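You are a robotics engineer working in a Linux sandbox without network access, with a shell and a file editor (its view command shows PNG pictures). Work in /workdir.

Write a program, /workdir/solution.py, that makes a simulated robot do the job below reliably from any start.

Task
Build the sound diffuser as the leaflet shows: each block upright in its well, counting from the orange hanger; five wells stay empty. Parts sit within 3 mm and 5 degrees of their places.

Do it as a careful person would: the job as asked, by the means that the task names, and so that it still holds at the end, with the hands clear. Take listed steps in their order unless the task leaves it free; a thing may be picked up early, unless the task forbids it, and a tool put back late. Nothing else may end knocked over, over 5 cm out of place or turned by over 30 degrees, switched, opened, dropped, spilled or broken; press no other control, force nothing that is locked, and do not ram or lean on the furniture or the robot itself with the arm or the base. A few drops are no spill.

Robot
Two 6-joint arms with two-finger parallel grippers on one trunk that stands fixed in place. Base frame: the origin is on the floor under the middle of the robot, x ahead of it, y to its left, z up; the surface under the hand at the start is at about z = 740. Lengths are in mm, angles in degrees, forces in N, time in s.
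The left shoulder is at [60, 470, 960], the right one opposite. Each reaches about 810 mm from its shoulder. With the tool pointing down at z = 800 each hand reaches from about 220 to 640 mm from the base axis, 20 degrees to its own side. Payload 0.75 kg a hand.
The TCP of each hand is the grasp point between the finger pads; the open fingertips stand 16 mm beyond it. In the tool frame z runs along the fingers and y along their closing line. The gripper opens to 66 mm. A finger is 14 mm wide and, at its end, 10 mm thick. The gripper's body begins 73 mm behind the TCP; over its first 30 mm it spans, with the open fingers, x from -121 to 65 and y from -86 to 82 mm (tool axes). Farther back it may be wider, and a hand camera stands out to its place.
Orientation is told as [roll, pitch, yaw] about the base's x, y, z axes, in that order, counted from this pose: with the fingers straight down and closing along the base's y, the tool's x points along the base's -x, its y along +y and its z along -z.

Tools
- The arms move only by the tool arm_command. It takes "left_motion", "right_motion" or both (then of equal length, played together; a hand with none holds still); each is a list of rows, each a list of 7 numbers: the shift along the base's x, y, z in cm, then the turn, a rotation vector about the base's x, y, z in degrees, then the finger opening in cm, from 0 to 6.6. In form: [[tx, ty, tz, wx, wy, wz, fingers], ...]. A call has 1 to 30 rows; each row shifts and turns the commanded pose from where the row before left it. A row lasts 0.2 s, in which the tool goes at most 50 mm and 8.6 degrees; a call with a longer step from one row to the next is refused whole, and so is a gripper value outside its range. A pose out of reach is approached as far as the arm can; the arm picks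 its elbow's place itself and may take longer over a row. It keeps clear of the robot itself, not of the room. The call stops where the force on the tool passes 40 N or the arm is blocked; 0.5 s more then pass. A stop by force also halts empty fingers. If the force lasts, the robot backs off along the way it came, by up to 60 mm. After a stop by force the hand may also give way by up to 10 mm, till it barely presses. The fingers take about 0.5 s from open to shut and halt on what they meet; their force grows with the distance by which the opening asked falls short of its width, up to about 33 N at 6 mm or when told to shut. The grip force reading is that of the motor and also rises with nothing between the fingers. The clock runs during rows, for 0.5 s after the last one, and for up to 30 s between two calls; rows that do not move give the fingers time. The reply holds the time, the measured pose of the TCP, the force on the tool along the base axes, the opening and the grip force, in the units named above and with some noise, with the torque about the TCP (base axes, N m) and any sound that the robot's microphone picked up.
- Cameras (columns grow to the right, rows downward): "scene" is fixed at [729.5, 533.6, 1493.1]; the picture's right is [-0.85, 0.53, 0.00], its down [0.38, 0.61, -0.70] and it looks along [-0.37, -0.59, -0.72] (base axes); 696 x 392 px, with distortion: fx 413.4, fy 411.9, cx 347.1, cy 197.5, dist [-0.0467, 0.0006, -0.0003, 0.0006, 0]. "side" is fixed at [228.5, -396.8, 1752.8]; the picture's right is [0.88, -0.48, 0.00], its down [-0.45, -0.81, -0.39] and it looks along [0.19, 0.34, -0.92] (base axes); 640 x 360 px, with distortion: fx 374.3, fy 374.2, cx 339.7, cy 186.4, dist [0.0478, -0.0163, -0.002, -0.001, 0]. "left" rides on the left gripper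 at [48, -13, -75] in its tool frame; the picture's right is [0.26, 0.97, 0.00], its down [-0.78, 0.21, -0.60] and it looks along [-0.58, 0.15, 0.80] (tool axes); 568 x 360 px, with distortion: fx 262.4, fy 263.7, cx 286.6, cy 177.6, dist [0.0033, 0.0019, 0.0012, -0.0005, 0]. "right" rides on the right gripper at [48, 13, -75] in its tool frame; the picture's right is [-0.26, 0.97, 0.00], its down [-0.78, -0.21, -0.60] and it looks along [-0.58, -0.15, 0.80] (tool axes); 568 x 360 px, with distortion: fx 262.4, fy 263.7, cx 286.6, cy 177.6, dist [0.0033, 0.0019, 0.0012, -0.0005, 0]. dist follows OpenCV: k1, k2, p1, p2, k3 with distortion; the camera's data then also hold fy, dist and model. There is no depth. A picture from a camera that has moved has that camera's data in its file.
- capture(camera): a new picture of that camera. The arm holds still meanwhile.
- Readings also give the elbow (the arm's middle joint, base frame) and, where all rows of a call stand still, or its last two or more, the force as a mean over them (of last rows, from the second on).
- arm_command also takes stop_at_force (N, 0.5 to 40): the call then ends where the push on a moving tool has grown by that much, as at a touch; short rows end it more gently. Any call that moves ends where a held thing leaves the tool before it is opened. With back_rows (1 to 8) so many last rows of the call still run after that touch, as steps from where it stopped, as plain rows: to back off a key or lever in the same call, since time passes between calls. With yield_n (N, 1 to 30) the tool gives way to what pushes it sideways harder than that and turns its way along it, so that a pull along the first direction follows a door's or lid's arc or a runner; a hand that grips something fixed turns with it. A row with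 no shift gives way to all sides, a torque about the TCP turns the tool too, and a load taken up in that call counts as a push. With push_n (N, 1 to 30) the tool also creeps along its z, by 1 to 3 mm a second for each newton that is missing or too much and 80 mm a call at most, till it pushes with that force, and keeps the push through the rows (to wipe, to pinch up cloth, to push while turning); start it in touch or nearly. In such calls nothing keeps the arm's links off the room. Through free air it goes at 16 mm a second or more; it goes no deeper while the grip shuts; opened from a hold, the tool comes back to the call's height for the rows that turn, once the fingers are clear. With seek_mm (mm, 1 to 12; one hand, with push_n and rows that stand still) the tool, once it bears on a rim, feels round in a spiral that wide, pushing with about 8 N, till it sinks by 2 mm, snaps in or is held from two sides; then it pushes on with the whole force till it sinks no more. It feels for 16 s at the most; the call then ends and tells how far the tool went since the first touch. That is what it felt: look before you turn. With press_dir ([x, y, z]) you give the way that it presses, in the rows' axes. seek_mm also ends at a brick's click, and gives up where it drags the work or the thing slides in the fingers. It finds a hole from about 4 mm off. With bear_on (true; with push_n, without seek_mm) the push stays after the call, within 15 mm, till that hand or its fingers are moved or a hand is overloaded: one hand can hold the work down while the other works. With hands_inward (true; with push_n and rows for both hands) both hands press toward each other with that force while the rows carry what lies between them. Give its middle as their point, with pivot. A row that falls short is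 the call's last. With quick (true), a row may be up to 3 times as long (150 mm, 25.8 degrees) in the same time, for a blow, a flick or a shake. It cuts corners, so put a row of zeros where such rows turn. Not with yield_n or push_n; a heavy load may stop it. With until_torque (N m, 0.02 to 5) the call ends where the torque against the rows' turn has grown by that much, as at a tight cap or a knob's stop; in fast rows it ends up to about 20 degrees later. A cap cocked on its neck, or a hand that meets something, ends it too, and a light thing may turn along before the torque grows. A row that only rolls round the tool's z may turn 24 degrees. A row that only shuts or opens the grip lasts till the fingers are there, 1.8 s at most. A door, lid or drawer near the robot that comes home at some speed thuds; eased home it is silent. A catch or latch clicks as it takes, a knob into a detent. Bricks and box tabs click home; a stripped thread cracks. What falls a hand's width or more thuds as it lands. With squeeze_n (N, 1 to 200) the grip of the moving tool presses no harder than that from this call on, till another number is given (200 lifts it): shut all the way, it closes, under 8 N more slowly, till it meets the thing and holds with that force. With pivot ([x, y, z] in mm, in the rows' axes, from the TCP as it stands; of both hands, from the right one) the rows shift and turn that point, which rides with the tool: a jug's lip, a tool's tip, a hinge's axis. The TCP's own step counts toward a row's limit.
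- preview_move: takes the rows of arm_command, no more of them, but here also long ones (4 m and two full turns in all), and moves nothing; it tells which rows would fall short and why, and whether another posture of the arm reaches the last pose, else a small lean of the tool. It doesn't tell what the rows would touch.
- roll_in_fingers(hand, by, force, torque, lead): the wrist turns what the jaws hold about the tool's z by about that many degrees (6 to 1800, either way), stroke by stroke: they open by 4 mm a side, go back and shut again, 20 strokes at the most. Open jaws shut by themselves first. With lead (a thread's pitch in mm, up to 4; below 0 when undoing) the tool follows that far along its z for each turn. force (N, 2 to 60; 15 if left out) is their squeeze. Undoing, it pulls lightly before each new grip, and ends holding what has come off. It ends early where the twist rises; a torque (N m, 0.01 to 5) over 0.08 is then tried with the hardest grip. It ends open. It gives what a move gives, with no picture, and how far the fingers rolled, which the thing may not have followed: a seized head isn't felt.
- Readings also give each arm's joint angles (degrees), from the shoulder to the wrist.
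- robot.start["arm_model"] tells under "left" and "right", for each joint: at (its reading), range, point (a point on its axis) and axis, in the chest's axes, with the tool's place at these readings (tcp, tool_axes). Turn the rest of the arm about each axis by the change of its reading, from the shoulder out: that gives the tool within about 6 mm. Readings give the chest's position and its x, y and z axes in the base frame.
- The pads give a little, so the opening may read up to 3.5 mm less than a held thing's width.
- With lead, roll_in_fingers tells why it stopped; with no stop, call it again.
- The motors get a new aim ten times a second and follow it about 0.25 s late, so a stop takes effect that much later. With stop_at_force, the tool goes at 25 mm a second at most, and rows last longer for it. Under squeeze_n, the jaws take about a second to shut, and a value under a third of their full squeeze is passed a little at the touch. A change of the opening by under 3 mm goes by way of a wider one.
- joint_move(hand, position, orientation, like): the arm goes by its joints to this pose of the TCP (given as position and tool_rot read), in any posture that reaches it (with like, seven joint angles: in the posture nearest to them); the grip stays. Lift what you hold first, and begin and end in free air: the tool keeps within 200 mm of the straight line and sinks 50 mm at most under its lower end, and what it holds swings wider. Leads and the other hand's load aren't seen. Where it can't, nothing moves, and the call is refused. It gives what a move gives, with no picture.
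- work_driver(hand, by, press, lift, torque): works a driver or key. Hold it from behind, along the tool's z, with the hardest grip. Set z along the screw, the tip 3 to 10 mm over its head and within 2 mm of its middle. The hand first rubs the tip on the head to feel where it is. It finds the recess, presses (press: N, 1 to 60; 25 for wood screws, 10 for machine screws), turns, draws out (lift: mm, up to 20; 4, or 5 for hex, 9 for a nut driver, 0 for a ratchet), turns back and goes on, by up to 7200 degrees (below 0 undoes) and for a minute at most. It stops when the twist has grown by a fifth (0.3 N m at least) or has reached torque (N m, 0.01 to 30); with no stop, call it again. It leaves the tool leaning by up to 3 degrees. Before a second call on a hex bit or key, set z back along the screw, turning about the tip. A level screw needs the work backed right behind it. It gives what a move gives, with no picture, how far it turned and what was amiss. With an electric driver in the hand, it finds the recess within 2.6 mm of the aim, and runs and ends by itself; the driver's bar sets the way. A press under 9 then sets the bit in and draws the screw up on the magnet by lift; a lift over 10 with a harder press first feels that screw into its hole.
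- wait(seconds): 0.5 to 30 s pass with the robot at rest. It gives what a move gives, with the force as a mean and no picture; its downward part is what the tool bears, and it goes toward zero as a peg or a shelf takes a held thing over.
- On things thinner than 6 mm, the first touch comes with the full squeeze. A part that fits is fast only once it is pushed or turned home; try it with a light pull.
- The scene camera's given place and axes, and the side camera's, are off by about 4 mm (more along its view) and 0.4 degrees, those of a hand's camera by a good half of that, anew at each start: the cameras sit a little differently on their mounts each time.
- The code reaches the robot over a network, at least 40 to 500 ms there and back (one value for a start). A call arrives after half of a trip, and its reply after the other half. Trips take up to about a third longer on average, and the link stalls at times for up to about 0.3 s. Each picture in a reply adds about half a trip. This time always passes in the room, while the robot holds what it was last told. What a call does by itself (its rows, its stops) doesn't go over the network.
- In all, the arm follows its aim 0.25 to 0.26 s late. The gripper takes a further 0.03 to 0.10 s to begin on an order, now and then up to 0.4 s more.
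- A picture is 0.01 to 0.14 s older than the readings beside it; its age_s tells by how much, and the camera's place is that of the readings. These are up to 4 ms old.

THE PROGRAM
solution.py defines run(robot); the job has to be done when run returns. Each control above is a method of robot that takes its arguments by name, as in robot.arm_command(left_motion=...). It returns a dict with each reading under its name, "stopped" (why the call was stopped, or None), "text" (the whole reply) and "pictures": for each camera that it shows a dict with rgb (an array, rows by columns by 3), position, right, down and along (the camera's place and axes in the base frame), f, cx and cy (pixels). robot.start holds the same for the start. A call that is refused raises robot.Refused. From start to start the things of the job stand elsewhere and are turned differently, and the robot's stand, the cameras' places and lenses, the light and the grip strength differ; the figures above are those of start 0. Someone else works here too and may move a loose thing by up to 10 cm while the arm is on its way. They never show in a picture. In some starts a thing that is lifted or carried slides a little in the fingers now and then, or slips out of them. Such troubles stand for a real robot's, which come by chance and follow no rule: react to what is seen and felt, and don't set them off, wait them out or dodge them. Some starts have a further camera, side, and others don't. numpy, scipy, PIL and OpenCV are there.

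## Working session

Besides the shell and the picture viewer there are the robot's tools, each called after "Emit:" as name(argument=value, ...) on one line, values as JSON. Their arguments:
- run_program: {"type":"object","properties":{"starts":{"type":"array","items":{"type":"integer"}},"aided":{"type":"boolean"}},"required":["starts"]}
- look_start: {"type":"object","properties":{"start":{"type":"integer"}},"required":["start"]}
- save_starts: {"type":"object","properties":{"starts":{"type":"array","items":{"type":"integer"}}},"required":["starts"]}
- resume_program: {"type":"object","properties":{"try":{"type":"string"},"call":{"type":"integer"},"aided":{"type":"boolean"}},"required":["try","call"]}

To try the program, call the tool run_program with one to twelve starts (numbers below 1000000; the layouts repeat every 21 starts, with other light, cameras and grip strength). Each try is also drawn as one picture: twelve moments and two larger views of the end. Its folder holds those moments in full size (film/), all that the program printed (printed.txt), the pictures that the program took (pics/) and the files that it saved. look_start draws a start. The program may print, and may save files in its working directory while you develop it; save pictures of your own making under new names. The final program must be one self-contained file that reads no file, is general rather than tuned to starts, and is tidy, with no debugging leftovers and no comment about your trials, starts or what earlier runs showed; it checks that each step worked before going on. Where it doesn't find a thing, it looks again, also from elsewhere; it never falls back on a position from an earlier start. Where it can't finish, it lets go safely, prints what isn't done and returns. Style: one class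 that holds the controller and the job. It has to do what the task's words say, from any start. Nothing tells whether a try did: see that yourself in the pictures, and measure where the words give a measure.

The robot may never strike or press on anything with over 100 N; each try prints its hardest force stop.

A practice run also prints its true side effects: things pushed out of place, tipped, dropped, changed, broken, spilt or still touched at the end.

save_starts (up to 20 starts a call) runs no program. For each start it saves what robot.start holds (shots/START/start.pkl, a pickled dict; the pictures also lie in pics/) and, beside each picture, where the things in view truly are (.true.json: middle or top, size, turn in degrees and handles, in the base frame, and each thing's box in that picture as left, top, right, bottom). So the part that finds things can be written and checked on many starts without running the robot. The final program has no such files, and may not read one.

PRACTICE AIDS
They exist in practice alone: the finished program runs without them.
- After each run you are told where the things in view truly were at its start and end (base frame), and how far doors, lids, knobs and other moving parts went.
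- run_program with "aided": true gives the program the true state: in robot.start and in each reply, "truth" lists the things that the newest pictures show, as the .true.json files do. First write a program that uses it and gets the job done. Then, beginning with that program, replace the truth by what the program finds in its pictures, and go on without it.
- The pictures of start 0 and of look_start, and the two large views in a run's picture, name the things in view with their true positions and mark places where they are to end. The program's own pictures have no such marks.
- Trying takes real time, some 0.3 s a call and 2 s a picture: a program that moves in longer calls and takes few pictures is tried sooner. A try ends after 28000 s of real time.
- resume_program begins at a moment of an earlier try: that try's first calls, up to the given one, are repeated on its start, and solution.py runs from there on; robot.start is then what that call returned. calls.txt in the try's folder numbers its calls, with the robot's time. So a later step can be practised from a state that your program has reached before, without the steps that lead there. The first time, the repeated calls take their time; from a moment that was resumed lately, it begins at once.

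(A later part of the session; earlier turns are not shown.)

```bash
cd /workdir/dev; cat src/c_class.py
```

```text
# --------------------------------------------------------------------------------------------------- the robot

class DiffuserBuilder:
    """Controls both arms and does the job. A step that goes wrong raises RuntimeError, and build() recovers from it."""

    def __init__(self, robot):
        self.robot = robot
        self.rng = np.random.default_rng(0)
        self.frame = None
        self.blocks = []
        self.mat = None
        self.ground = np.full(GRID.shape[:2], TABLE)
        self.votes = self.room = np.zeros(GRID.shape[:2])
        self.mat_colours = {name: [mat_samples(picture['rgb'])] for name, picture in robot.start['pictures'].items()}
        self.arms = {}
        for name, side in SIDE.items():
            arm = self.arms[name] = Record(
                name=name, side=side, shoulder=np.array([60.0, -470.0 * side, 960.0]), errors=np.zeros(len(ERROR_SPREAD)),
                error_cov=np.diag(ERROR_SPREAD ** 2), sightings=[], held=None, opening=OPEN, command=None, parked=False,
                drag=np.zeros(6), lead=np.array([0, 0.35, 0.55, 0, 0, 0]))
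            self.note(arm, robot.start)
            arm.mount = inv(arm.read) @ camera_pose(robot.start['pictures'][name])

    # ------------------------------------------------------------------------------------------------ moving

    def note(self, arm, reply):
        """Keeps an arm's readings."""
        rot = Rotation.from_euler('xyz', reply[arm.name + '_tool_rot'], degrees=True).as_matrix() @ DOWN
        arm.read = pose(reply[arm.name + '_position'], rot)
        arm.q = np.delete(np.array(reply[arm.name + '_joint angles'], float), 2) * [arm.side, 1, 1, arm.side, 1, arm.side]
        steps = jacobian(arm.shoulder, arm.q, arm.read)
        arm.q += np.linalg.solve(steps.T @ steps + np.eye(6), steps.T @ pose_twist(inv(forward(arm.shoulder, arm.q)) @ arm.read))
        arm.gap = reply[arm.name + '_finger_gap']
        arm.force = np.array(reply[arm.name + '_force'])
        if arm.held is not None:
            arm.held.pose = self.tool(arm) @ arm.grip

    @staticmethod
    def load(arm):
        return 0.0 if arm.held is None else 0.6e-6 * WIDTH ** 2 * HEIGHT[arm.held.colour]

    def tool(self, arm):
        """The tool's true pose."""
        return correction(arm.shoulder, arm.errors, arm.q, self.load(arm)) @ arm.read

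    def joints_for(self, arm, tool):
        """The readings at which the tool truly has these poses, drawn in toward the shoulder where they are out of reach."""
        tool = inv(foot(arm.shoulder, arm.errors)) @ tool
        wrist = tool[..., :3, 3] - tool[..., :3, 2] * HAND
        share = np.sqrt((REACH ** 2 - wrist[..., 2:] ** 2) / (wrist[..., :2] ** 2).sum(-1, keepdims=True))
        tool[..., :2, 3] -= np.maximum(1 - share, 0) * wrist[..., :2]
        true = backward(0, tool)
        return true - joint_errors(arm.errors, true - arm.errors[:6], self.load(arm))

    @staticmethod
    def strain(arm, tool):
        """How awkward these poses are for the arm; infinite where it cannot take them."""
        tool = inv(foot(arm.shoulder, arm.errors)) @ tool
        wrist = tool[..., :3, 3] - tool[..., :3, 2] * HAND
        q, stretch = backward(0, tool) - arm.errors[:6], np.linalg.norm(wrist, axis=-1)
        able = ((stretch < REACH - 2) & (np.hypot(wrist[..., 0], wrist[..., 1]) > 170)
                & (q > [-100, -60, 10, -100, 20, -160]).all(-1) & (q < [100, 69.5, 150, 100, 118, 160]).all(-1))
        strain = 0.6 * np.maximum((stretch - 540) / 60, 0) ** 4 + 0.5 * np.maximum((abs(q[..., 5]) - 80) / 60, 0) ** 2
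        return np.where(able, strain, np.inf)

    def orders_for(self, arm, q):
        """The joint orders that hold the soft joints at q against gravity and friction."""
        return q + SAG * gravity(q, self.load(arm)) + FRICTION * arm.drag + arm.lead

    def send(self, arm, commands):
        """Plays commanded poses, one a row, splitting steps that are too long."""
        rows, last = [], arm.command
        for command in commands:
            turn = pose_twist(command @ inv(last))[3:]
            shift = command[:3, 3] - last[:3, 3]
            count = int(max(np.linalg.norm(shift) / 48, np.linalg.norm(turn) / 8.3)) + 1
            rows += [np.r_[shift / 10 / count, turn / count, arm.opening / 10].round(8).tolist()] * count
            last = command
        arm.parked = False
        for first in range(0, len(rows), 30):
            reply = self.robot.arm_command(**{arm.name + '_motion': rows[first:first + 30]})
            self.note(arm, reply)
            servo(self, arm, rows[first:first + 30], last, reply)  #DBG
            if reply['stopped']:
                arm.command = forward(arm.shoulder, self.orders_for(arm, arm.q))
                raise RuntimeError(f"the {arm.name} arm stopped: {reply['stopped']}")
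        arm.command = last

    def follow(self, arm, start, path, learn):
        """Moves through joint readings, leading each joint by its friction, and learns from where it ends."""
        orders, before = [], start
        for q in path:
            moving = (abs(q - before) > 0.002) & (abs(path[-1] - start) + abs(path[-1] - before) > 0.1)
            arm.drag = np.where(moving, np.sign(q - before), arm.drag)
            orders.append(self.orders_for(arm, q))
            before = q
        self.send(arm, forward(arm.shoulder, np.array(orders)))
        arm.lead = arm.lead + learn * np.clip(path[-1] - arm.q, -0.6, 0.6)

    def glide(self, arm, *tools, step=10.0, learn=0.3):
        """Goes straight through true poses, by about step mm a row."""
        way = self.tool(arm)[None]
        for tool in tools:
            twist = pose_twist(inv(way[-1]) @ tool)
            count = int(max(np.linalg.norm(twist[:3]) / step, np.linalg.norm(twist[3:]) / 2)) + 3
            way = np.r_[way, between(way[-1], tool, eased(count))]
        path = self.joints_for(arm, way)
        self.follow(arm, path[0], path[1:], learn)

    def shift(self, arm, *steps):
        """Plain shifts of the commanded pose, the finest moves there are as long as no heavy joint turns back."""
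        commands = [arm.command]
        for step in steps:
            commands += list(pose(np.outer(eased(int(np.linalg.norm(step) / 2.5) + 2), step)) @ commands[-1])
        self.send(arm, commands[1:])

    def settle(self, arm, tool, point, within, step=10.0, tries=5):
        """Goes straight to a pose and corrects it until a point of the tool's frame is at its place; tells if it is."""
        for attempt in range(tries):
            self.glide(arm, tool, step=step, learn=0.5 if attempt else 0.3)
            now = self.tool(arm)
            miss = (carry(now, [point]) - carry(tool, [point]))[0]
            trace('   settle', miss, pose_twist(now @ inv(tool))[3:], 'F', arm.force)  #DBG
            if np.hypot(*miss[:2]) < within and abs(miss[2]) < 1.5 * within and np.linalg.norm(pose_twist(inv(now) @ tool)[3:]) < within:
                return True
            if miss[2] > 4 and arm.force[2] > 9:
                break
        return False

    def set_fingers(self, arm, opening):
        arm.opening = opening
        self.send(arm, [arm.command] * 4)

    def jump(self, arm, q):
        """Goes by the joints to q, which makes the commanded pose known."""
        arm.drag = np.zeros(6)
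        command = forward(arm.shoulder, self.orders_for(arm, q))
        turn = Rotation.from_matrix(command[:3, :3] @ DOWN).as_euler('xyz', degrees=True)
        like = np.insert(q * [arm.side, 1, 1, arm.side, 1, arm.side], 2, 0)
        self.note(arm, self.robot.joint_move(hand=arm.name, position=command[:3, 3].tolist(),
                                             orientation=turn.tolist(), like=like.tolist()))
        arm.command = command

    def headroom(self, arm, tools):
        """How far the hand and its load are above the travelling height at these poses."""
        points = hand_parts(OPEN).reshape(-1, 3)
        if arm.held is not None:
            points = np.r_[points, carry(arm.grip, box_corners(half_size(arm.held.colour)))]
        points = carry(tools, points)
        return (points[..., 2] - np.maximum(on_map(self.ground, points) + 15, FLOOR)).min(-1)

    def above(self, arm, tool):
        return raised(tool, max(0.0, -self.headroom(arm, tool)))

    def travel(self, arm, tool):
        """Rises to the travelling height and swings to a pose there, with the other arm out of the way."""
        for other in self.arms.values():
            if other is not arm and not other.parked:
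                self.park(other)
        self.swing(arm, tool)

    def swing(self, arm, tool):
        if self.headroom(arm, self.tool(arm)) < -8:
            self.glide(arm, self.above(arm, self.tool(arm)), step=18)
        ends = np.array([arm.q, self.joints_for(arm, tool)])
        wrists = links(ends)[1][:, 3]
        ends = np.c_[ends[:, 0], np.hypot(wrists[:, 0], wrists[:, 1]), wrists[:, 2], ends[:, 3:]]
        count = int((abs(ends[1] - ends[0]) / [3.2, 32, 32, 5.5, 5.5, 5.5]).max() * 1.3) + 3
        way = ends[0] + eased(count)[:, None] * (ends[1] - ends[0])
        for _ in range(3):
            way[:-1, 1] = np.minimum(way[:-1, 1], np.sqrt(REACH ** 2 - way[:-1, 2] ** 2))
            wrists = np.c_[way[:, 1] * np.cos(np.radians(way[:, 0])), way[:, 1] * np.sin(np.radians(way[:, 0])), way[:, 2]]
            path = np.c_[arm_angles(wrists), way[:, 3:]]
            tools = correction(arm.shoulder, arm.errors, path, 0.0) @ forward(arm.shoulder, path)
            way[:-1, 2] -= np.minimum(self.headroom(arm, tools)[:-1], 0)
        self.follow(arm, arm.q, path, 0.3)

    def park(self, arm):
        target = pose((300, -440 * arm.side, 1050), tool_rot(0, 0))
        if arm.command is None:
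            self.jump(arm, self.joints_for(arm, target))
        else:
            self.swing(arm, target)
        arm.parked = True

    # ------------------------------------------------------------------------------------------------ looking

    def picture(self, name):
        """A new labelled picture, with the best known pose of its camera."""
        picture = self.robot.capture(camera=name)['pictures'][name]
        rgb, lens = undistorted(picture)
        view = Record(name=name, rgb=rgb, lens=lens, read=camera_pose(picture), pose=camera_pose(picture))
        if len(self.mat_colours[name]) < 8:
            self.mat_colours[name].append(mat_samples(rgb))
        view.labels = classify(rgb, np.median(np.concatenate(self.mat_colours[name]), 0))
        if name in self.arms:
            arm = self.arms[name]
            view.q, view.load = arm.q, self.load(arm)
            view.pose = self.camera(arm, arm.errors, view)
            view.tool = view.pose @ inv(self.mount(arm))
            mask = np.zeros(rgb.shape[:2], np.uint8)
            for side in (-1, 1):
                paint(mask, view, carry(view.tool, (FINGER + [0, arm.gap / 2, 0]) * [1, side, 1]), 1)
            margin = 9 if len(arm.sightings) > 5 else 25
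            view.labels[cv2.dilate(mask, np.ones((margin, margin), np.uint8)) > 0] = HIDDEN
        view.labels[:3] = view.labels[-3:] = view.labels[:, :3] = view.labels[:, -3:] = HIDDEN
        keep(self, view)  #DBG
        return view

    @staticmethod
    def mount(arm):
        return arm.mount @ twist_pose(arm.errors[15:])

    @staticmethod
    def camera(arm, errors, view):
        return correction(arm.shoulder, errors, view.q, view.load) @ view.read @ twist_pose(errors[15:])

    def look_at(self, arm, target, yaw, tilt, height, across=0.0):
        """A picture with the target above the fingertips, from the given height of the TCP or as near as the arm gets."""
        tool = self.above(arm, pose((*arm.shoulder[:2], height), tool_rot(yaw, tilt)))
        eye = tool @ self.mount(arm)
        sight = eye[:3, :3] @ [0, -0.3, 1] + across * tool[:3, 1]
        tool[:2, 3] += target[:2] - eye[:2, 3] - sight[:2] * (target[2] - eye[2, 3]) / sight[2]
        home = arm.shoulder[:2] + [260, 120 * arm.side] + tool[:2, 2] * HAND
        for _ in range(40):
            if np.isfinite(self.strain(arm, tool)) and self.headroom(arm, tool) > -1:
                self.travel(arm, tool)
                return self.picture(arm.name)
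            tool[:2, 3] += 0.04 * (home - tool[:2, 3])
        return None

    def sight_frame(self, arm, view):
        """Finds the lattice in a hand's picture and refines the arm's errors with it; tells if it did."""
        nudges = arm.errors + 0.01 * np.eye(len(arm.errors))
        slope = np.array([pose_twist(inv(self.frame) @ self.camera(arm, errors, view) @ inv(view.pose) @ self.frame)
                          for errors in nudges]).T / 0.01
        steps = jacobian(arm.shoulder, view.q, self.frame)
        noise = 0.03 ** 2 * steps @ steps.T + np.diag([0.1] * 3 + [0.02] * 3) ** 2
        doubt = slope @ arm.error_cov @ slope.T + noise
        for attempt in range(4):
            start, spread = self.frame, [2.0] * 3 + [0.7] * 3
            if attempt:
                start = search_lattice(view, self.frame, 2 * doubt + np.diag([2] * 3 + [0.1] * 3), [], self.rng)
            if attempt or len(arm.sightings) < 6:
                spread = [8.0] * 3 + [4.0] * 3
            fit = fit_lattice(view, start, spread, [])
            miss = pose_twist(inv(self.frame) @ fit.pose)
            if fit.matched > max(50, 0.75 * fit.shown) and miss @ np.linalg.solve(doubt + fit.cov, miss) < 6 ** 2:
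                weight = np.linalg.inv(np.linalg.cholesky(fit.cov + noise))
                arm.sightings.append((view.q, view.load, view.read, inv(view.pose) @ fit.pose, weight))
                self.solve_errors(arm)
                return True
        return False

    def solve_errors(self, arm):
        q, load, read, seen, weight = (np.array(column) for column in zip(*arm.sightings))
        views = Record(q=q, load=load, read=read)

        def misses(errors):
            miss = pose_twist(inv(self.frame) @ self.camera(arm, errors, views) @ seen)
            return np.r_[(weight @ miss[..., None]).ravel(), errors / ERROR_SPREAD]

        best = least_squares(misses, arm.errors, x_scale=ERROR_SPREAD, loss='soft_l1' if len(q) > 3 else 'linear',
                             f_scale=2, ftol=1e-4)
        arm.errors, arm.error_cov = best.x, np.linalg.inv(best.jac.T @ best.jac)

    def calibrate(self, arm):
        """Looks at the empty frame from many postures; returns the views."""
        arm.errors, arm.error_cov, arm.sightings = 0 * arm.errors, np.diag(ERROR_SPREAD ** 2), []
        views = []
        for yaw, tilt, height in CALIBRATION:
            view = self.look_at(arm, self.frame[:3, 3], yaw * arm.side, tilt, height)
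            if view is not None:
                self.sight_frame(arm, view)
                views.append(view)
        trace('calibrated', arm.name, len(arm.sightings), len(views), arm.errors)  #DBG
        if len(arm.sightings) < 8:
            raise RuntimeError(f'the {arm.name} camera saw too little of the frame')
        for view in views:
            view.pose = self.camera(arm, arm.errors, view)
        return views

    def find_frame(self):
        """The empty frame's rough pose, from the fixed cameras."""
        for arm in self.arms.values():
            if not arm.parked:
                self.park(arm)
        views = [self.picture(name) for name in self.mat_colours if name not in self.arms]
        return max(map(frame_from_above, views), key=lambda match: match[0])[1]

    def set_up(self):
        """Finds the frame, calibrates both arms on it and surveys the table."""
        self.frame = self.find_frame()
        views = [view for arm in self.arms.values() for view in self.calibrate(arm)]
        if abs(pose_twist(inv(self.frame) @ self.find_frame())).max() > 12:
            raise RuntimeError('the frame was moved while the arms were calibrated on it')
        ways = self.frame @ SYMMETRIES[:4]
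        tabs = carry(ways, FRAME_CENTRES[1] + box_corners((4, 13, 0)) + [0, 0, 11])
        colours = np.array([sample(view.rgb, project(view, tabs)) for view in views], float)
        self.frame = ways[np.median((-np.diff(colours)).min(-1), axis=(0, 2)).argmax()]
        trace('frame', self.frame[:3, 3], heading(self.frame), np.median((-np.diff(colours)).min(-1), axis=(0, 2)))  #DBG
        self.survey(views)

    def put_frame(self, frame):
        """Takes a new pose of the frame, and of the blocks in it."""
        for block in self.placed():
            block.pose = frame @ inv(self.frame) @ block.pose
        self.frame = frame

    def track_frame(self, view, search):
        """Follows the loose frame, which a touch may shift, in a hand's picture; tells if it showed clearly."""
        before = self.frame
        if search:
            self.put_frame(search_lattice(view, before, np.diag([50, 50, 0.1, 0.01, 0.01, 10]) ** 2, self.placed(), self.rng))
        fit = fit_lattice(view, self.frame, (3, 3, 0.01, 0.001, 0.001, 1.5), self.blocks)
        self.put_frame(fit.pose)
        rim = carry(self.frame, lattice_lines(-2.4, 2.4))
        labels = sample(view.labels, project(view, rim[~hidden_by(view.pose[:3, 3], rim, self.blocks)]), HIDDEN)
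        trace('  frame', pose_twist(inv(before) @ fit.pose)[[0, 1, 5]], fit.matched, fit.shown, np.sqrt(np.diag(fit.cov))[[0, 1, 5]], (labels == MAT).sum(), len(labels))  #DBG
        if fit.matched > max(25, 0.6 * fit.shown) and fit.cov[0, 0] + fit.cov[1, 1] < 0.7 ** 2 and (labels == MAT).sum() < 3:
            return True
        self.put_frame(before)
        return False

    def locate_frame(self, arm):
        """Looks at the frame from one posture after another until it is found."""
        for attempt, (yaw, tilt, across) in enumerate(GLANCES):
            view = self.look_at(arm, self.frame[:3, 3], yaw * arm.side, tilt, 930 if attempt < 2 else 1020, across * arm.side)
            if view is not None:
                if arm.held is not None:
                    self.check_grip(arm, view)
                if self.track_frame(view, search=False) or self.track_frame(view, search=True):
                    return
        raise RuntimeError('the frame is not to be seen')

    def placed(self):
        return [block for block in self.blocks if block.well is not None]

    def others(self, block):
        return [other for other in self.blocks if other is not block]

    def off_frame(self, points):
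        """How far outside the frame's walls these points are."""
        return abs((points - self.frame[:3, 3]) @ self.frame[:3, :2]).max(-1) - FRAME_HALVES[0, 0]

    def look_round(self):
        """Pictures of the whole table from both hands, from other postures each time."""
        views, stray = [], 0 if self.mat is None else 30
        for arm in sorted(self.arms.values(), key=lambda arm: arm.parked):
            for ahead, aside, yaw, tilt in SURVEY + stray * self.rng.uniform(-1, 1, (len(SURVEY), 4)) * [1, 1, 0.6, 0.2]:
                target = np.array([self.frame[0, 3] + ahead, self.frame[1, 3] / 2 - arm.side * aside, TABLE])
                views.append(self.look_at(arm, target, yaw * arm.side, tilt, 1030))
        return [view for view in views if view is not None]

    def survey(self, views):
        """Finds the loose blocks anew, and looks again while some are missing."""
        self.blocks = self.placed()
        for _ in range(3):
            views = views + self.look_round()
            self.map_table(views)
            self.find_blocks(views)
            self.map_room(views)
            trace('survey', [sum(block.colour == colour for block in self.blocks) for colour in HEIGHT])  #DBG
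            dump('survey', (self, views))  #DBG
            if not any(map(self.missing, HEIGHT)):
                return
            views = []

    def missing(self, colour):
        return len(WELLS[colour]) - sum(block.colour == colour for block in self.blocks)

    def map_table(self, views):
        """Maps where the mat is bare, and the slope of the leaflet and whatever else stands on it behind the frame."""
        bare = sum(sample(view.labels, project(view, GRID), HIDDEN) == MAT for view in views) >= 2
        self.mat = bare if self.mat is None else bare | self.mat
        behind = (GRID[..., 0] > self.frame[0, 3] + 170) & (self.mat.sum(0) > 20)
        covered = cv2.morphologyEx(np.uint8(behind & ~self.mat), cv2.MORPH_OPEN, disc(36))
        self.ground = TABLE + covered * np.minimum(1.6 * CELL * np.cumsum(covered, 0), 280)

    def ground_labels(self, view, points):
        """The labels that a picture shows at points of the table, where the blocks and the frame do not hide them."""
        cover = np.zeros(view.labels.shape, np.uint8)
        for block in self.blocks:
            paint(cover, view, corners_of(block), 1)
        for centre, half in zip(FRAME_CENTRES, FRAME_HALVES):
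            paint(cover, view, carry(self.frame, centre + box_corners(half)), 1)
        labels = np.where(cv2.dilate(cover, np.ones((7, 7), np.uint8)), np.uint8(HIDDEN), view.labels)
        return sample(labels, project(view, points), HIDDEN)

    def map_room(self, views):
        """Maps how far each place of the mat is from its border and from things that are no part of the job."""
        labels = np.array([self.ground_labels(view, GRID) for view in views])
        self.votes = 0.3 * self.votes + (labels == MAT).sum(0) - 1.5 * ((labels != MAT) & (labels != HIDDEN)).sum(0)
        taken = self.off_frame(GRID) < 24
        for block in self.blocks:
            taken |= np.linalg.norm(GRID[..., :2] - block.pose[:2, 3], axis=2) < 34
        self.votes[taken] = np.maximum(self.votes[taken], 1)
        self.room = CELL * cv2.distanceTransform(np.uint8(self.votes > 0), cv2.DIST_L2, 5)

    def find_blocks(self, views):
        """Finds the missing blocks: first those that stand on the table, then any that have fallen."""
        hull = cv2.fillConvexPoly(np.zeros(self.mat.shape, np.uint8), cv2.convexHull(cv2.findNonZero(np.uint8(self.mat))), 1)
        free = (cv2.dilate(hull, disc(16)) > 0) & (self.off_frame(GRID) > 0)
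        self.accept(views, [find_standing(views, colour, place, self.blocks) for colour, height in HEIGHT.items() if self.missing(colour)
                            for place in likely_places(views, colour, (5, height / 2, height - 4), free, 8)])
        for colour in filter(self.missing, HEIGHT):
            rest = [Record(**{**vars(view), 'labels': view.labels.copy()}) for view in views]
            for view, block in product(rest, self.blocks):
                if block.colour == colour:
                    paint(view.labels, view, corners_of(block), HIDDEN)
            places = [*likely_places(rest, colour, (8, 28), free, 5),
                      *likely_places(rest, colour, (35, 46), self.off_frame(GRID) < 25, 3)]
            self.accept(views, [find_fallen(rest, colour, place, self.blocks, self.rng) for place in places])

    def accept(self, views, candidates):
        """Takes up those of the candidate blocks that the pictures bear out, the best first."""
        for block in sorted(candidates, key=lambda block: 3 * block.votes[1] - block.votes[0]):
            block = fitted(block.colour, block.pose, block.spread, nearest_views(views, block.pose[:3, 3]), self.blocks)
            core = carry(block.pose, box_corners(half_size(block.colour) - 10))
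            apart = all((abs(carry(inv(other.pose), core)) > half_size(other.colour)).any(1).all() for other in self.blocks)
            trace('  found', block.colour, block.pose[:3, 3], block.pose[2, :3], np.int32(block.votes), apart)  #DBG
            if apart and block.votes[0] > max(100, 4 * block.votes[1]) and self.missing(block.colour):
                self.blocks.append(block)

    def check_room(self, view, place):
        """Checks that nothing new has come to the table round a place."""
        labels = self.ground_labels(view, GRID[(self.room > 10) & (np.linalg.norm(GRID[..., :2] - place[:2], axis=2) < 130)])
        trace('  strangers', np.isin(labels, list(LABEL.values())).sum(), (labels == OTHER).sum(), (labels == MAT).sum())  #DBG
        if ((labels != MAT) & (labels != HIDDEN)).sum() > 80:
            raise RuntimeError('something on the table has been moved')

    def inspect(self, arm):
        """Looks into the frame from above and forgets the blocks that are not in their wells; tells if all were."""
        self.locate_frame(arm)
        views = [self.look_at(arm, self.frame[:3, 3] + (x, y, 0), yaw * arm.side, 10, 990) for x, y, yaw in INSPECTION]
        views, placed = [view for view in views if view is not None], self.placed()
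        for block in placed:
            fit = fit_block(block, SEATED, views, self.others(block), (4,))
            off = pose_twist(inv(block.pose) @ fit.pose)
            trace('  inspect', block.colour, block.well, off, fit.matched, fit.shown, '%.2f' % fit.coloured)  #DBG
            if fit.shown > 30 and not (fit.sure and (abs(off) < [3, 3, 4, 5, 5, 5]).all()):
                self.blocks = self.others(block)
        return len(placed) == len(self.placed())
```

```bash
cd /workdir/dev; cat src/d_job.py
```

```text
    # ----------------------------------------------------------------------------------------------- planning

    def open_wells(self, colour):
        filled = [block.well for block in self.placed()]
        return [well for well in WELLS[colour] if well not in filled]

    @staticmethod
    def block_gaps(tools, opening, blocks):
        return box_gaps(tools, hand_parts(opening), np.array([block.pose for block in blocks]).reshape(-1, 4, 4),
                        np.array([half_size(block.colour) for block in blocks]).reshape(-1, 3))

    def grip_costs(self, colour, poses, fixed, movable=(), opening=AJAR):
        """What it costs to grip a block or set it down at these poses, by pose, arm and tilt."""
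        tools = poses[:, None] @ grasp(colour, TILTS)
        costs = np.stack([np.maximum(self.strain(arm, tools), self.strain(arm, raised(tools, 90))) for arm in self.arms.values()], 1)
        able = np.isfinite(costs).any(1)
        tools, parts = tools[able], hand_parts(opening)
        points = carry(tools, parts.reshape(-1, 3))
        least = np.c_[(points[..., 2] - on_map(self.ground, points)).min(1), self.block_gaps(tools, opening, fixed),
                      box_gaps(tools, parts, self.frame @ pose(FRAME_CENTRES), FRAME_HALVES)].min(1)
        gaps = self.block_gaps(tools, opening, movable)
        crowding = np.zeros(able.shape)
        crowding[able] = np.where(least > 2.5, 0.3 * np.exp(-abs(least) / 6), np.inf)
        crowding[able] += np.where(gaps > 3, 0.3 * np.exp(-abs(gaps) / 6), BLOCKER_COST).sum(1)
        crowding[able] += BLOCKER_COST * ((points[..., 2] < TABLE + 14) & (on_map(self.room, points) < 12)).any(1)
        return costs + crowding[:, None] + 0.2 * (TILTS / 40) ** 2

    def pick_costs(self, block, fixed=()):
        """The poses that a block can be made to take between the fingers, with the finger openings and costs."""
        movable = [other for other in self.others(block) if other.well is None]
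        ways = [way for way in block.pose @ SYMMETRIES if way[2, 2] > -0.5 and abs(way[2, 1]) < 0.5]
        poses, openings, costs = [], [], []
        for skew in SKEWS:
            turned = pose(block.pose[:3, 3], spin(2, skew) @ np.array(ways)[:, :3, :3]) @ pose((0.3 * abs(skew), 0, 0))
            poses += list(turned)
            openings += [AJAR + abs(skew) / 2] * len(ways)
            costs += list(self.grip_costs(block.colour, turned, self.placed() + list(fixed), movable, openings[-1])
                          + SKEW_COST * abs(skew) * np.where(TILTS < 0, 10, 1))
        return Record(block=block, poses=poses, openings=openings, costs=np.array(costs))

    def well_costs(self, well, colour, fixed, movable=()):
        """What it costs to fill a well, by quarter turn, leading corner, arm and tilt."""
        upright = self.grip_costs(colour, self.frame @ in_well(well, colour, np.arange(4)), fixed, movable)
        stands = {block.well: HEIGHT[block.colour] - DEPTH for block in fixed}
        costs = np.stack([upright, upright], 1)
        for hand, arm in enumerate(self.arms.values()):
            for index, corner in enumerate(self.leading_corners(arm)):
                tools = (self.frame @ in_well(well, colour, np.arange(4), corner, 0, 0, LEAN))[:, None] @ grasp(colour, TILTS)
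                brushed = sum((stands.get(tuple(well - step), 0) / 70) ** 3 for step in np.diag(corner))
                costs[:, index, hand] += 0.5 * self.strain(arm, tools) + brushed
        return costs

    def leading_corners(self, arm):
        """The two corners of a well toward which the arm can slide a block by turning its waist alone."""
        x, y, _ = carry(inv(self.frame), [arm.shoulder])[0]
        return np.sign([(y, -x), (-y, x)]).astype(int)

    def next_well(self, colour):
        """The well that the other blocks of its colour would hinder most."""
        wells = self.open_wells(colour)

        def cost_as_last(well):
            fixed = [Record(colour=colour, well=other, pose=self.frame @ in_well(other, colour)) for other in wells if other != well]
            return self.well_costs(well, colour, self.placed() + fixed).min()

        while len(wells) > 1:
            wells.remove(min(wells, key=cost_as_last))
        return wells[0]

    def spot_costs(self, colour, count):
        """Random bare spots for a block, as poses, and their costs."""
        places = GRID[(self.room > 42) & (self.off_frame(GRID) > 34) & (self.ground < TABLE + 1) & (abs(GRID[..., 1]) < 450)
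                      & (GRID[..., 0] < self.frame[0, 3] + 130)] + [0, 0, HEIGHT[colour] / 2]
        for block in self.blocks:
            places = places[np.linalg.norm(places[:, :2] - block.pose[:2, 3], axis=1) > 66]
        central = np.exp(-abs(places[:, 1]) / 130)
        places = self.rng.choice(places, count, p=central / central.sum())
        poses = pose(places, spin(2, self.rng.uniform(0, 90, count)))[:, None] @ pose(rot=spin(2, 90.0 * np.arange(4)))
        return poses, self.grip_costs(colour, poses.reshape(-1, 4, 4), self.blocks).reshape(count, 4, len(SIDE), -1)

    def cheapest(self, picks, onward):
        """The best first move, given what it costs to go on from each arm and tilt."""
        pick = min(picks, key=lambda pick: (pick.costs + onward).min())
        way, hand, tilt = np.unravel_index((pick.costs + onward).argmin(), pick.costs.shape)
        return Record(block=pick.block, start=pick.poses[way], opening=pick.openings[way], arm=list(self.arms.values())[hand],
                      tilt=TILTS[tilt], grip=(hand, tilt), cost=(pick.costs + onward).min(), well=None)

    def plan_move(self, colour):
        """The next move toward filling a well: straight into it, to a spot on the way, or of another block out of the way."""
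        loose = [block for block in self.blocks if block.well is None]
        for block in loose:
            if self.off_frame(corners_of(block)).min() < 0 and block.spread == FALLEN:
                return self.aside(block, [])
        well = self.next_well(colour)
        picks = [self.pick_costs(block) for block in loose if block.colour == colour]
        if not picks:
            raise RuntimeError(f'a {colour} block is missing')
        entries = self.well_costs(well, colour, self.placed(), loose)
        move = self.cheapest(picks, entries.min((0, 1)))
        quarter, corner = np.unravel_index(entries[(..., *move.grip)].argmin(), (4, 2))
        move.well, move.quarter, move.corner = well, quarter, self.leading_corners(move.arm)[corner]
        move.end = self.frame @ in_well(well, colour, quarter)
        for count in (120, 400):
            if move.cost > RELAY_COST * (1 if count < 200 else 2.2):
                spots, costs = self.spot_costs(colour, count)
                onward = entries.min((0, 1))
                for _ in range(2):
                    relays = costs + RELAY_COST + (costs + onward).min((1, 2, 3), keepdims=True)
                    onward = np.minimum(onward, relays.min((0, 1)))
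                relay = self.cheapest(picks, relays.min((0, 1)))
                if relay.cost < move.cost:
                    move = relay
                    move.end = spots.reshape(-1, 4, 4)[relays[(..., *move.grip)].argmin()]
        if move.well is not None:
            filled = Record(colour=colour, pose=move.end)
            for block in loose:
                if block is not move.block and self.off_frame(block.pose[:3, 3]) < 180:
                    if self.pick_costs(block, [filled]).costs.min() > self.pick_costs(block).costs.min() + 1.5:
                        return self.aside(block, [move])
        return self.unblocked(move, [])

    def unblocked(self, move, waiting):
        """The move itself or, if a loose block is in its way, the move that takes that block aside."""
        if not np.isfinite(move.cost):
            raise RuntimeError(f'no arm can move the {move.block.colour} block')
        loose = [block for block in self.others(move.block) if block.well is None]
        gaps = self.block_gaps(np.array([move.start, move.end]) @ grasp(move.block.colour, move.tilt), move.opening, loose).min(0)
        return self.aside(loose[gaps.argmin()], waiting + [move]) if (gaps <= 3).any() else move

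    def aside(self, block, waiting):
        """A move of a block to a spot where it hinders none of the waiting moves."""
        tools = np.reshape([end @ grasp(move.block.colour, move.tilt) for move in waiting for end in (move.start, move.end)], (-1, 4, 4))
        spots, costs = self.spot_costs(block.colour, 300)
        hinders = (box_gaps(tools, hand_parts(AJAR), spots[:, 0], np.tile(half_size(block.colour), (len(spots), 1))) < 15).any(0)
        costs += np.where(hinders, np.inf, np.exp(-self.off_frame(spots[:, 0, :3, 3]) / 80))[:, None, None, None]
        move = self.cheapest([self.pick_costs(block, [move.block for move in waiting])], costs.min((0, 1)))
        move.end = spots.reshape(-1, 4, 4)[costs[(..., *move.grip)].argmin()]
        return self.unblocked(move, waiting)

    # ----------------------------------------------------------------------------------------------- handling

    def confirm(self, arm, block, spread):
        """Checks in a close picture that a block is where it should be; returns its pose."""
        fit = fit_block(block, spread, [self.picture(arm.name)], self.others(block), (12, 6, 3))
        shift = pose_twist(inv(block.pose) @ fit.pose)
        trace('  confirm', shift, fit.matched, fit.shown, '%.2f' % fit.coloured)  #DBG
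        if not fit.sure or abs(shift).max() > 15:
            raise RuntimeError(f'a {block.colour} block is not where it should be')
        return fit.pose

    def pick(self, move):
        """Grips a block and finds how it lies in the hand."""
        arm, block, hold = move.arm, move.block, grasp(move.block.colour, move.tilt)
        squared = inv(block.pose) @ move.start
        arm.opening = move.opening
        self.travel(arm, self.above(arm, move.start @ hold))
        self.check_room(self.picture(arm.name), move.start[:3, 3])
        self.glide(arm, raised(move.start @ hold, 34), step=15)
        block.pose = self.confirm(arm, block, block.spread) @ squared
        self.settle(arm, block.pose @ hold, (0, 0, 0), 2.0, step=6, tries=4)
        if np.linalg.norm((self.tool(arm) - block.pose @ hold)[:3, 3]) > 4:
            raise RuntimeError(f'the fingers did not get down beside the {block.colour} block')
        self.set_fingers(arm, SHUT)
        if not self.holds(arm):
            raise RuntimeError(f'the fingers did not close on the {block.colour} block')
        view = self.picture(arm.name)
        lies = pose_twist(inv(hold @ inv(view.tool) @ block.pose))
        block.pose = block.pose @ twist_pose(lies * [0, 1, 0, 1, 0, 1])
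        fit = fit_block(block, GRIPPED, [view], self.others(block))
        trace('  gripped', arm.gap, 'lies', lies, 'fit', pose_twist(inv(block.pose) @ fit.pose), fit.matched, fit.shown)  #DBG
        arm.held, arm.grip, arm.hold = block, inv(view.tool) @ fit.pose, move.grip
        self.check_grip(arm, view)

    @staticmethod
    def holds(arm):
        return abs(arm.gap - WIDTH + 1) < 2.5

    def check_grip(self, arm, view):
        """Checks that the block is still in the hand, and follows it if it has slid; tells if it has."""
        block, best = arm.held, None
        block.pose = view.tool @ arm.grip
        for attempt in range(8):
            start = block.pose @ twist_pose(min(attempt, 1.5) * self.rng.normal(size=6) * HELD * [1, 0, 1, 0, 1, 0])
            fit = fit_block(Record(colour=block.colour, pose=start), HELD, [view], [], (12, 6, 3))
            if best is None or (fit.sure, fit.matched) > (best.sure, best.matched):
                best = fit
            if best.sure and best.matched > 0.8 * best.shown:
                break
        slide = np.linalg.norm(carry(best.pose - block.pose, box_corners(half_size(block.colour) * [0, 0, 1])), axis=1).max()
        trace('  grip', pose_twist(inv(block.pose) @ best.pose), best.matched, best.shown, '%.2f' % best.coloured, attempt, 'slide %.1f' % slide, 'SLID' * int(best.sure and slide > 1.5))  #DBG
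        if not self.holds(arm):
            raise RuntimeError(f'the {block.colour} block has slipped out of the fingers')
        if best.sure and slide > 1.5:
            block.pose, arm.grip = best.pose, inv(view.tool) @ best.pose
        return best.sure and slide > 1.5

    def release(self, arm, rest, spread):
        """Lets go of a block that should come to rest at this pose; returns the pose that it is seen to have."""
        block, arm.held = arm.held, None
        self.set_fingers(arm, AJAR)
        block.pose, block.spread = rest, STANDING
        self.glide(arm, raised(self.tool(arm), 34), step=8)
        return self.confirm(arm, block, spread)

    def set_down(self, arm, spot):
        """Stands the held block on the table."""
        block = arm.held
        self.travel(arm, self.above(arm, spot @ inv(arm.grip)))
        view = self.picture(arm.name)
        self.check_grip(arm, view)
        self.check_room(view, spot[:3, 3])
        for _ in range(3):
            self.settle(arm, raised(spot @ inv(arm.grip), 10), arm.grip[:3, 3], 2.5, step=12, tries=2)
            if not self.check_grip(arm, self.picture(arm.name)):
                break
        for _ in range(3):
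            height = corners_of(block)[:, 2].min() - TABLE
            if height > 0.5 and arm.force[2] < 9:
                self.shift(arm, (0, 0, -height - 1.5))
                trace('  set down', pose_twist(inv(spot) @ block.pose), 'F', arm.force)  #DBG
        block.pose = self.release(arm, spot, STANDING)

    def insert(self, arm, well, quarter, corner):
        """Dips the block's lowest corner into the well, slides it to the well's corner and lowers it along the walls."""
        block, seat = arm.held, in_well(well, arm.held.colour, quarter)
        tip = carry(inv(seat), [seat[:3, 3] + np.r_[corner, -1] * half_size(block.colour)])

        def tool(back, depth, lean):
            return self.frame @ in_well(well, block.colour, quarter, corner, back, depth, lean) @ inv(arm.grip)

        def tip_back():
            return (carry(seat, tip) - carry(inv(self.frame) @ block.pose, tip))[0, :2] * corner

        def tip_depth():
            return -carry(inv(self.frame) @ block.pose, tip)[0, 2]

        def state(tag):  #DBG
            trace('  ', tag, 'back', tip_back(), 'depth %.1f' % tip_depth(), 'rot', pose_twist(block.pose @ inv(self.frame @ seat))[3:], 'F', arm.force)  #DBG

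        self.locate_frame(arm)
        self.travel(arm, self.above(arm, tool(0, 0, 0)))
        beside = [HEIGHT[other.colour] - DEPTH for other in self.placed() if abs(np.subtract(other.well, well)).max() == 1]
        for _ in range(3 if beside else 0):
            self.settle(arm, tool(0, -max(beside) - 12, 0), carry(arm.grip, tip)[0], 2.0, step=12, tries=3)
            if not self.check_grip(arm, self.picture(arm.name)):
                break
        self.glide(arm, tool(0, -14, 0), step=10)
        state('low')  #DBG
        if tip_depth() < -22 and arm.force[2] > 9:
            raise RuntimeError(f'the {block.colour} block met something on its way down')
        for _ in range(10):
            across = spin(2, arm.q[0] + 90)[:, 0]
            across *= np.sign(across @ self.frame[:3, :2] @ corner)
            shares = abs(across @ self.frame[:3, :2])
            back = SET_BACK + 2 * (shares - 0.7)
            self.glide(arm, tool(back + 2 * shares, -12, LEAN), tool(back, -3.5, LEAN), step=4)
            state('hover')  #DBG
            self.check_grip(arm, self.picture(arm.name))
            turned = pose_twist(self.tool(arm) @ inv(tool(back, 0, LEAN)))[3:]
            if abs(tip_back() - back).max() > 1.4 or abs(turned).max() > 0.9 or tip_depth() > 0:
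                continue
            for _ in range(4):
                if tip_depth() < DIP - 0.5 and arm.force[2] < 9:
                    self.shift(arm, (0, 0, tip_depth() - DIP))
                    state('dip')  #DBG
            if tip_depth() > DIP - 1.5:
                self.shift(arm, across * min(((tip_back() + 2.6) / shares).max(), 8))
                state('slide')  #DBG
                self.shift(arm, 1.5 * across + (0, 0, tip_depth() - DEPTH + 1))
                state('down')  #DBG
                if tip_depth() > 0.6 * DEPTH:
                    break
            self.glide(arm, tool(0, -12, LEAN), learn=0)
        else:
            raise RuntimeError(f'the {block.colour} block did not go into its well')
        self.glide(arm, tool(0, DEPTH - 1, 0.5), learn=0)
        state('upright')  #DBG
        block.well = well
        seen = self.release(arm, self.frame @ seat, SEATED)
        if seen[2, 3] > block.pose[2, 3] + 5 or seen[2, 2] < np.cos(np.radians(5)):
            block.well, block.pose, block.spread = None, seen, FALLEN

    # ------------------------------------------------------------------------------------------------ the job

    def fill(self):
        """Fills the wells colour by colour."""
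        for colour in HEIGHT:
            for _ in range(40):
                if self.open_wells(colour):
                    move = self.plan_move(colour)
                    trace('MOVE', move.block.colour, move.arm.name, 'tilt', move.tilt, 'open', move.opening, 'from', move.start[:2, 3].round(), round(heading(move.start)), 'to', (move.well, move.corner) if move.well else move.end[:2, 3].round(), round(heading(move.end)), 'cost %.1f' % move.cost)  #DBG
                    self.pick(move)
                    if move.well is None:
                        self.set_down(move.arm, move.end)
                    else:
                        self.insert(move.arm, move.well, move.quarter, move.corner)
            if self.open_wells(colour):
                raise RuntimeError(f'the {colour} blocks make no progress')

    def free_hands(self):
        """Draws the hands back after a trouble, and stands a block that is still held on the table."""
        for arm in self.arms.values():
            if arm.command is not None and not arm.parked:
                self.set_fingers(arm, SHUT if arm.held is not None else max(arm.opening, AJAR + 6))
                if arm.held is not None and not self.holds(arm):
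                    self.blocks, arm.held, arm.opening = self.others(arm.held), None, AJAR
                self.glide(arm, raised(self.above(arm, self.tool(arm)), 10), learn=0)
                self.jump(arm, arm.q)
                if arm.held is not None:
                    spots, costs = self.spot_costs(arm.held.colour, 300)
                    self.set_down(arm, spots.reshape(-1, 4, 4)[costs[(..., *arm.hold)].argmin()])

    def active_arm(self):
        return min(self.arms.values(), key=lambda arm: arm.parked)

    def build(self):
        """Does the job; after a trouble it looks at everything anew and goes on from there."""
        done = False
        for _ in range(TROUBLES):
            try:
                self.free_hands()
                if self.mat is None:
                    self.set_up()
                else:
                    self.inspect(self.active_arm())
                    self.survey([])
                self.fill()
                done = self.inspect(self.active_arm())
            except (RuntimeError, self.robot.Refused) as trouble:
                print(f'Trouble: {trouble}.')
                trace('TROUBLE', trouble)  #DBG
            if done:
                break
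        self.finish()
        if done:
            print('The diffuser is complete.')
        else:
            print('Not done: these wells (row, column) are not filled:', {colour: self.open_wells(colour) for colour in HEIGHT})

    def finish(self):
        """Leaves both hands empty and clear of the table."""
        for _ in range(3):
            try:
                self.free_hands()
                for arm in self.arms.values():
                    self.park(arm)
                return
            except (RuntimeError, self.robot.Refused) as trouble:
                print(f'Trouble: {trouble}.')


def run(robot):
    DiffuserBuilder(robot).build()
```

```bash
cd /workdir/dev; cat build.py dbg.py ed.py ins.py vv.py sl.py; ls; ls ../runs
```

```text
import glob,sys
src=''.join(open(f).read() for f in sorted(glob.glob('/workdir/dev/src/*.py')))
dev=src.replace('from functools import partial',"import sys; sys.path.insert(0,'/workdir/dev')\nfrom dbg import trace, keep, dump, servo, Tape\nfrom functools import partial",1).replace('DiffuserBuilder(robot).build()','DiffuserBuilder(Tape(robot)).build()')
open('/workdir/dev/core.py','w').write(dev)
if 'dev' in sys.argv: open('/workdir/solution.py','w').write(dev)
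if 'final' in sys.argv:
    out=''.join(l for l in src.splitlines(True) if '#DBG' not in l)
    while '\n\n\n ' in out: out=out.replace('\n\n\n ','\n\n ')
    open('/workdir/solution.py','w').write(out)
import os,pickle,time,io
os.environ['OMP_NUM_THREADS']=os.environ['OPENBLAS_NUM_THREADS']='1'
import numpy as np, cv2
cv2.setNumThreads(1)
np.set_printoptions(linewidth=250,suppress=True,precision=1)
LIVE='/runs/' in os.getcwd()
OUT=open('out.txt','w') if LIVE else None
S={'call':0,'n':0,'quiet':False,'hook':None}
def trace(*a):
    if not S['quiet']: print('%4d'%S['call'],*a,file=OUT,flush=True)
class Pk(pickle.Pickler):
    def persistent_id(self,o): return 'robot' if isinstance(o,Tape) else None
    def reducer_override(self,o):
        if type(o).__name__=='DiffuserBuilder': return (dict,(list(o.__dict__.items()),))
        return NotImplemented
class Up(pickle.Unpickler):
    def persistent_load(self,p): return None
def dump(name,o):
    if LIVE:
        with open('%s_%04d.pkl'%(name,S['call']),'wb') as f: Pk(f).dump(o)
def undump(path): return Up(open(path,'rb')).load()
def keep(b,view):
    view.call=S['call']
    if LIVE:
        os.makedirs('views',exist_ok=True)
        with open('views/%04d.pkl'%S['call'],'wb') as f: Pk(f).dump((view,b.frame,b.blocks,{n:{k:v for k,v in vars(a).items() if k!='sightings'} for n,a in b.arms.items()}))
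class Tape:
    def __init__(s,robot): s.robot=robot; s.start=robot.start; s.Refused=robot.Refused
    def __getattr__(s,name):
        def call(**k):
            S['call']+=1
            r=getattr(s.robot,name)(**k)
            if r.get('stopped') or 'sound' in r.get('text','').lower() or 'short' in r.get('text','').lower(): trace('TEXT',name,r.get('stopped'),'|',[l for l in r['text'].split('\n') if not l.startswith(('left_','right_','chest','time_s'))])
            return r
        return call
def servo(b,arm,rows,last,reply):
    if LIVE:
        with open('servo.pkl','ab') as f: pickle.dump((S['call'],arm.name,np.array(rows),last,arm.q,arm.read,arm.drag,arm.lead,arm.force,reply[arm.name+'_wrist_torque'],b.load(arm),arm.gap,reply[arm.name+'_grip_force'],reply['time_s']),f)
def sub(p,*pairs):
    p='/workdir/dev/src/'+{'a':'a_geometry','b':'b_vision','c':'c_class','d':'d_job'}[p]+'.py'; s=open(p).read()
    for a,b in zip(pairs[::2],pairs[1::2]):
        assert s.count(a)==1,(p,s.count(a),a); s=s.replace(a,b)
    open(p,'w').write(s)
def cut(p,start,end,new):
    p='/workdir/dev/src/'+{'a':'a_geometry','b':'b_vision','c':'c_class','d':'d_job'}[p]+'.py'; s=open(p).read()
    assert s.count(start)==1,(start,s.count(start)); a=s.index(start); b=s.index(end,a+1) if end else len(s)
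    open(p,'w').write(s[:a]+new+s[b:])
import sys,re,glob
# one line per move
for run in sys.argv[1:]:
  for d in sorted(glob.glob(f'/workdir/runs/{run}*')):
    print('==',d.split('/')[-1]); line=''
    for l in open(d+'/out.txt'):
        w=l.split()
        if len(w)<2: continue
        k=w[1]
        if k=='MOVE':
            if line: print(line)
            m=re.match(r'\s*(\d+) MOVE (\w+) (\w)\w+ tilt (\S+) open (\S+) from .* to (\(\(\d, \d\)|\[.*\]) ?',l)
            line='%s %s %s t%d%s %s:'%(m[1],m[2],m[3],float(m[4]),'' if m[5]=='54.0' else ' sk',m[6].replace('((','(') if m[6][0]=='(' else 'table')
        elif k=='hover': line+=' h'
        elif k=='dip': line+='.'
        elif k=='slide': line+='s'
        elif k=='down': line+='D%.0f'%float(re.search(r'depth (\S+)',l)[1])
        elif k=='upright': line+=' U'
        elif k=='grip' and 'SLID' in l: line+=' <%s>'%re.search(r'slide (\S+)',l)[1]
        elif k=='TROUBLE': line+=' !'+' '.join(w[2:])[:50]+'@'+w[0]
        elif k=='survey': line+=' S'+''.join(re.findall(r'\d',l.split('survey')[1]))
    print(line)
from dv import *
from dbg import undump
def load(run,call): return undump(glob.glob(f'../runs/{run}/views/{call:04d}.pkl')[0])
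def panel(v,blocks,frame=None,k=1):
    im=big(v,k); im=np.uint8(255*(im/255.)**0.6)
    for b in blocks:
        _,px,_,_=edge_sites(v,b.pose,partial(block_edges,half_size(b.colour)),[o for o in blocks if o is not b]); dots(im,px[::2],(255,0,255),k)
    return np.hstack([im,cv2.resize(PAL[v.labels],None,fx=k,fy=k,interpolation=0)])
if __name__=='__main__':
    R=[]
    for a in sys.argv[1:]:
        run,call=a.split(':'); v,f,B,A=load(run,int(call)); R.append(panel(v,B))
    cv2.imwrite('z.png',np.vstack(R)[...,::-1])
from dv import *
def servo_log(run):
    R=[]
    with open(f'../runs/{run}/servo.pkl','rb') as f:
        while True:
            try: R.append(pickle.load(f))
            except EOFError: return R
if __name__=='__main__':
    run,a,b=sys.argv[1],int(sys.argv[2]),int(sys.argv[3])
    for call,arm,rows,last,q,read,drag,lead,force,tq,load,gap,gf,t in servo_log(run):
        sh=np.array([60,-470*SIDE[arm],960.])
        if a<=call<=b: print(call,arm,len(rows),'cmd',backward(sh,last).round(1),'q',q.round(1),'drag',drag.astype(int),'lead',lead.round(1),'F',force,gap,t)
__pycache__
allplan.py
ba.py
ba2.py
build.py
cal.pkl
cal7_0.pkl
cal7_1.pkl
cal7_2.pkl
cal7_20.pkl
cal7_3.pkl
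cal7_7.pkl
calfit.py
calfit2.py
col.py
core.py
dbg.py
det.py
diag.py
dv.py
ed.py
ex.py
far.py
found_0.pkl
found_1.pkl
found_2.pkl
found_20.pkl
found_3.pkl
found_7.pkl
geo1.py
geo2.pkl
geo2.py
ins.py
lib.py
o1.txt
o2.txt
plansim.py
pv.py
recal.py
rr.py
scene_0.png
scene_18.png
scene_9.png
sheet.py
side.png
sites.pkl
sl.py
src
src_ctx2
src_ctx3
sv.py
sv2.py
tr1.py
trayloc.py
trays.pkl
truth.pkl
vv.py
z.png
z.py
z2.png
002_start1
004_start0
005_start0
006_start0
006_start1
006_start4
007_start0
007_start1
007_start2
007_start20
007_start3
007_start7
008_start1
009_start1
010_start1
011_start1
012_start4
012_start5
012_start6
012_start8
013_start10
013_start11
013_start12
013_start9
014_start13
014_start14
015_start15
015_start16
015_start17
015_start18
```

View /workdir/start0/pics/000_scene.png

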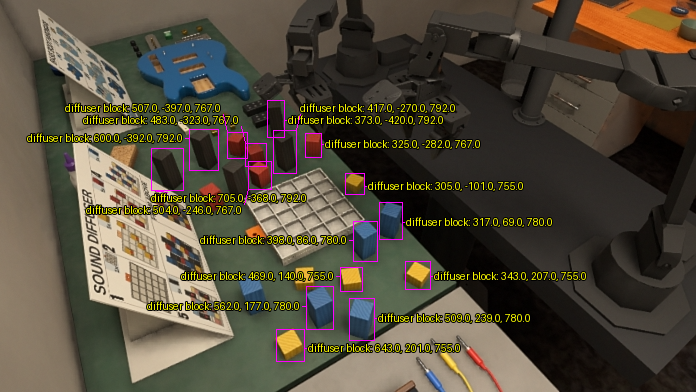

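```bash
cd /workdir/dev; cat dv.py; python ins.py 015_start15 | head -50
```

```text
import os
os.environ['OMP_NUM_THREADS']=os.environ['OPENBLAS_NUM_THREADS']='1'
from core import *
from lib import sheet
import pickle, json, glob, time
np.set_printoptions(linewidth=200,suppress=True,precision=2)
def log(run,s): return pickle.load(open(f'/workdir/runs/{run:03d}_start{s}/log.pkl','rb'))
PAL=np.array([(40,110,60),(255,220,0),(230,30,30),(40,90,255),(0,0,0),(220,220,220),(150,0,150)],np.uint8)
def dots(im,uv,col=(255,0,0),k=2):
    for u in uv:
        if abs(u).max()<5000: cv2.circle(im,tuple(np.round((u+.5)*k-.5).astype(int).tolist()),1,col,-1)
def big(v,k=2): return cv2.resize(v.rgb,None,fx=k,fy=k,interpolation=cv2.INTER_CUBIC)
def scatter(x,y,c,title='',W=260,H=240):
    im=np.full((H,W,3),255,np.uint8); x0,x1,y0,y1=x.min(),x.max()+1e-6,y.min(),y.max()+1e-6
    for a,b,k in zip(x,y,c): cv2.circle(im,(int(8+(a-x0)/(x1-x0)*(W-16)),int(H-18-(b-y0)/(y1-y0)*(H-36))),1,(220,0,0) if k>0 else (0,0,220),-1)
    cv2.putText(im,'%s y %.2f..%.2f'%(title,y0,y1),(2,12),0,.42,(0,0,0)); cv2.putText(im,'x %.2f..%.2f'%(x0,x1),(2,H-3),0,.42,(0,0,0)); im[:,-1]=im[-1]=0; return im
== 015_start15
 S5555
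89 yellow l t20 (1, 0): h..sD11 U !a yellow block is not where it should be@113 S5555 !no arm can move the yellow block@159 S4555 S4555 S4555
272 yellow l t20 (1, 0): <3.0> h h h h h <1.7> h <1.7> h <1.7> h <1.5> h h <1.6> !the yellow block did not go into its well@304 S4555 S4555 S4555
427 yellow l t25 (1, 0): <1.9> h h h h h <1.8> h h h h h !the yellow block did not go into its well@460 <1.7> S4555 S4555 S5555 !no arm can move the yellow block@586 S4555 S5555 !no arm can move the yellow block@665 S4555 S4555 S4555
778 yellow l t25 (1, 0): h h h h <1.8> h h <1.6> h h h h <1.6> !the yellow block did not go into its well@810 S4555 S4555 S4555
933 yellow l t25 (1, 0): h h h h h <2.2> h h h <1.6> h <2.8> h <1.7> !the yellow block did not go into its well@966 S4555 S4555 S4555
1089 yellow l t25 (1, 0): h <1.5> h h <1.9> h <1.8> h <1.8> h h h <1.7> h h !the yellow block did not go into its well@1122 <1.8> S4555 S4555 S5555 !no arm can move the yellow block@1244 S4555 S4555 S5555 !no arm can move the yellow block@1356 S4555 S4555 S4555
1469 yellow l t20 (1, 0): h h h h h h <1.6> h h h h !the yellow block did not go into its well@1502 <1.5> S4555 S4555 S4555
1624 yellow l t25 (1, 0): h h h h h <1.6> h h h h h <2.6> !the yellow block did not go into its well@1657 S4555 S4555 S4555
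1781 yellow l t25 (1, 0): h h h h h <1.5> h h h h h !the yellow block did not go into its well@1814 <2.0> S5555 !no arm can move the yellow block@1871 S4555 S4555 S4555
1984 yellow l t25 (1, 0): <3.3> h h h h <1.5> h h <1.6> h <1.9> h <2.4> h <2.3> h <2.3> !the yellow block did not go into its well@2017
```

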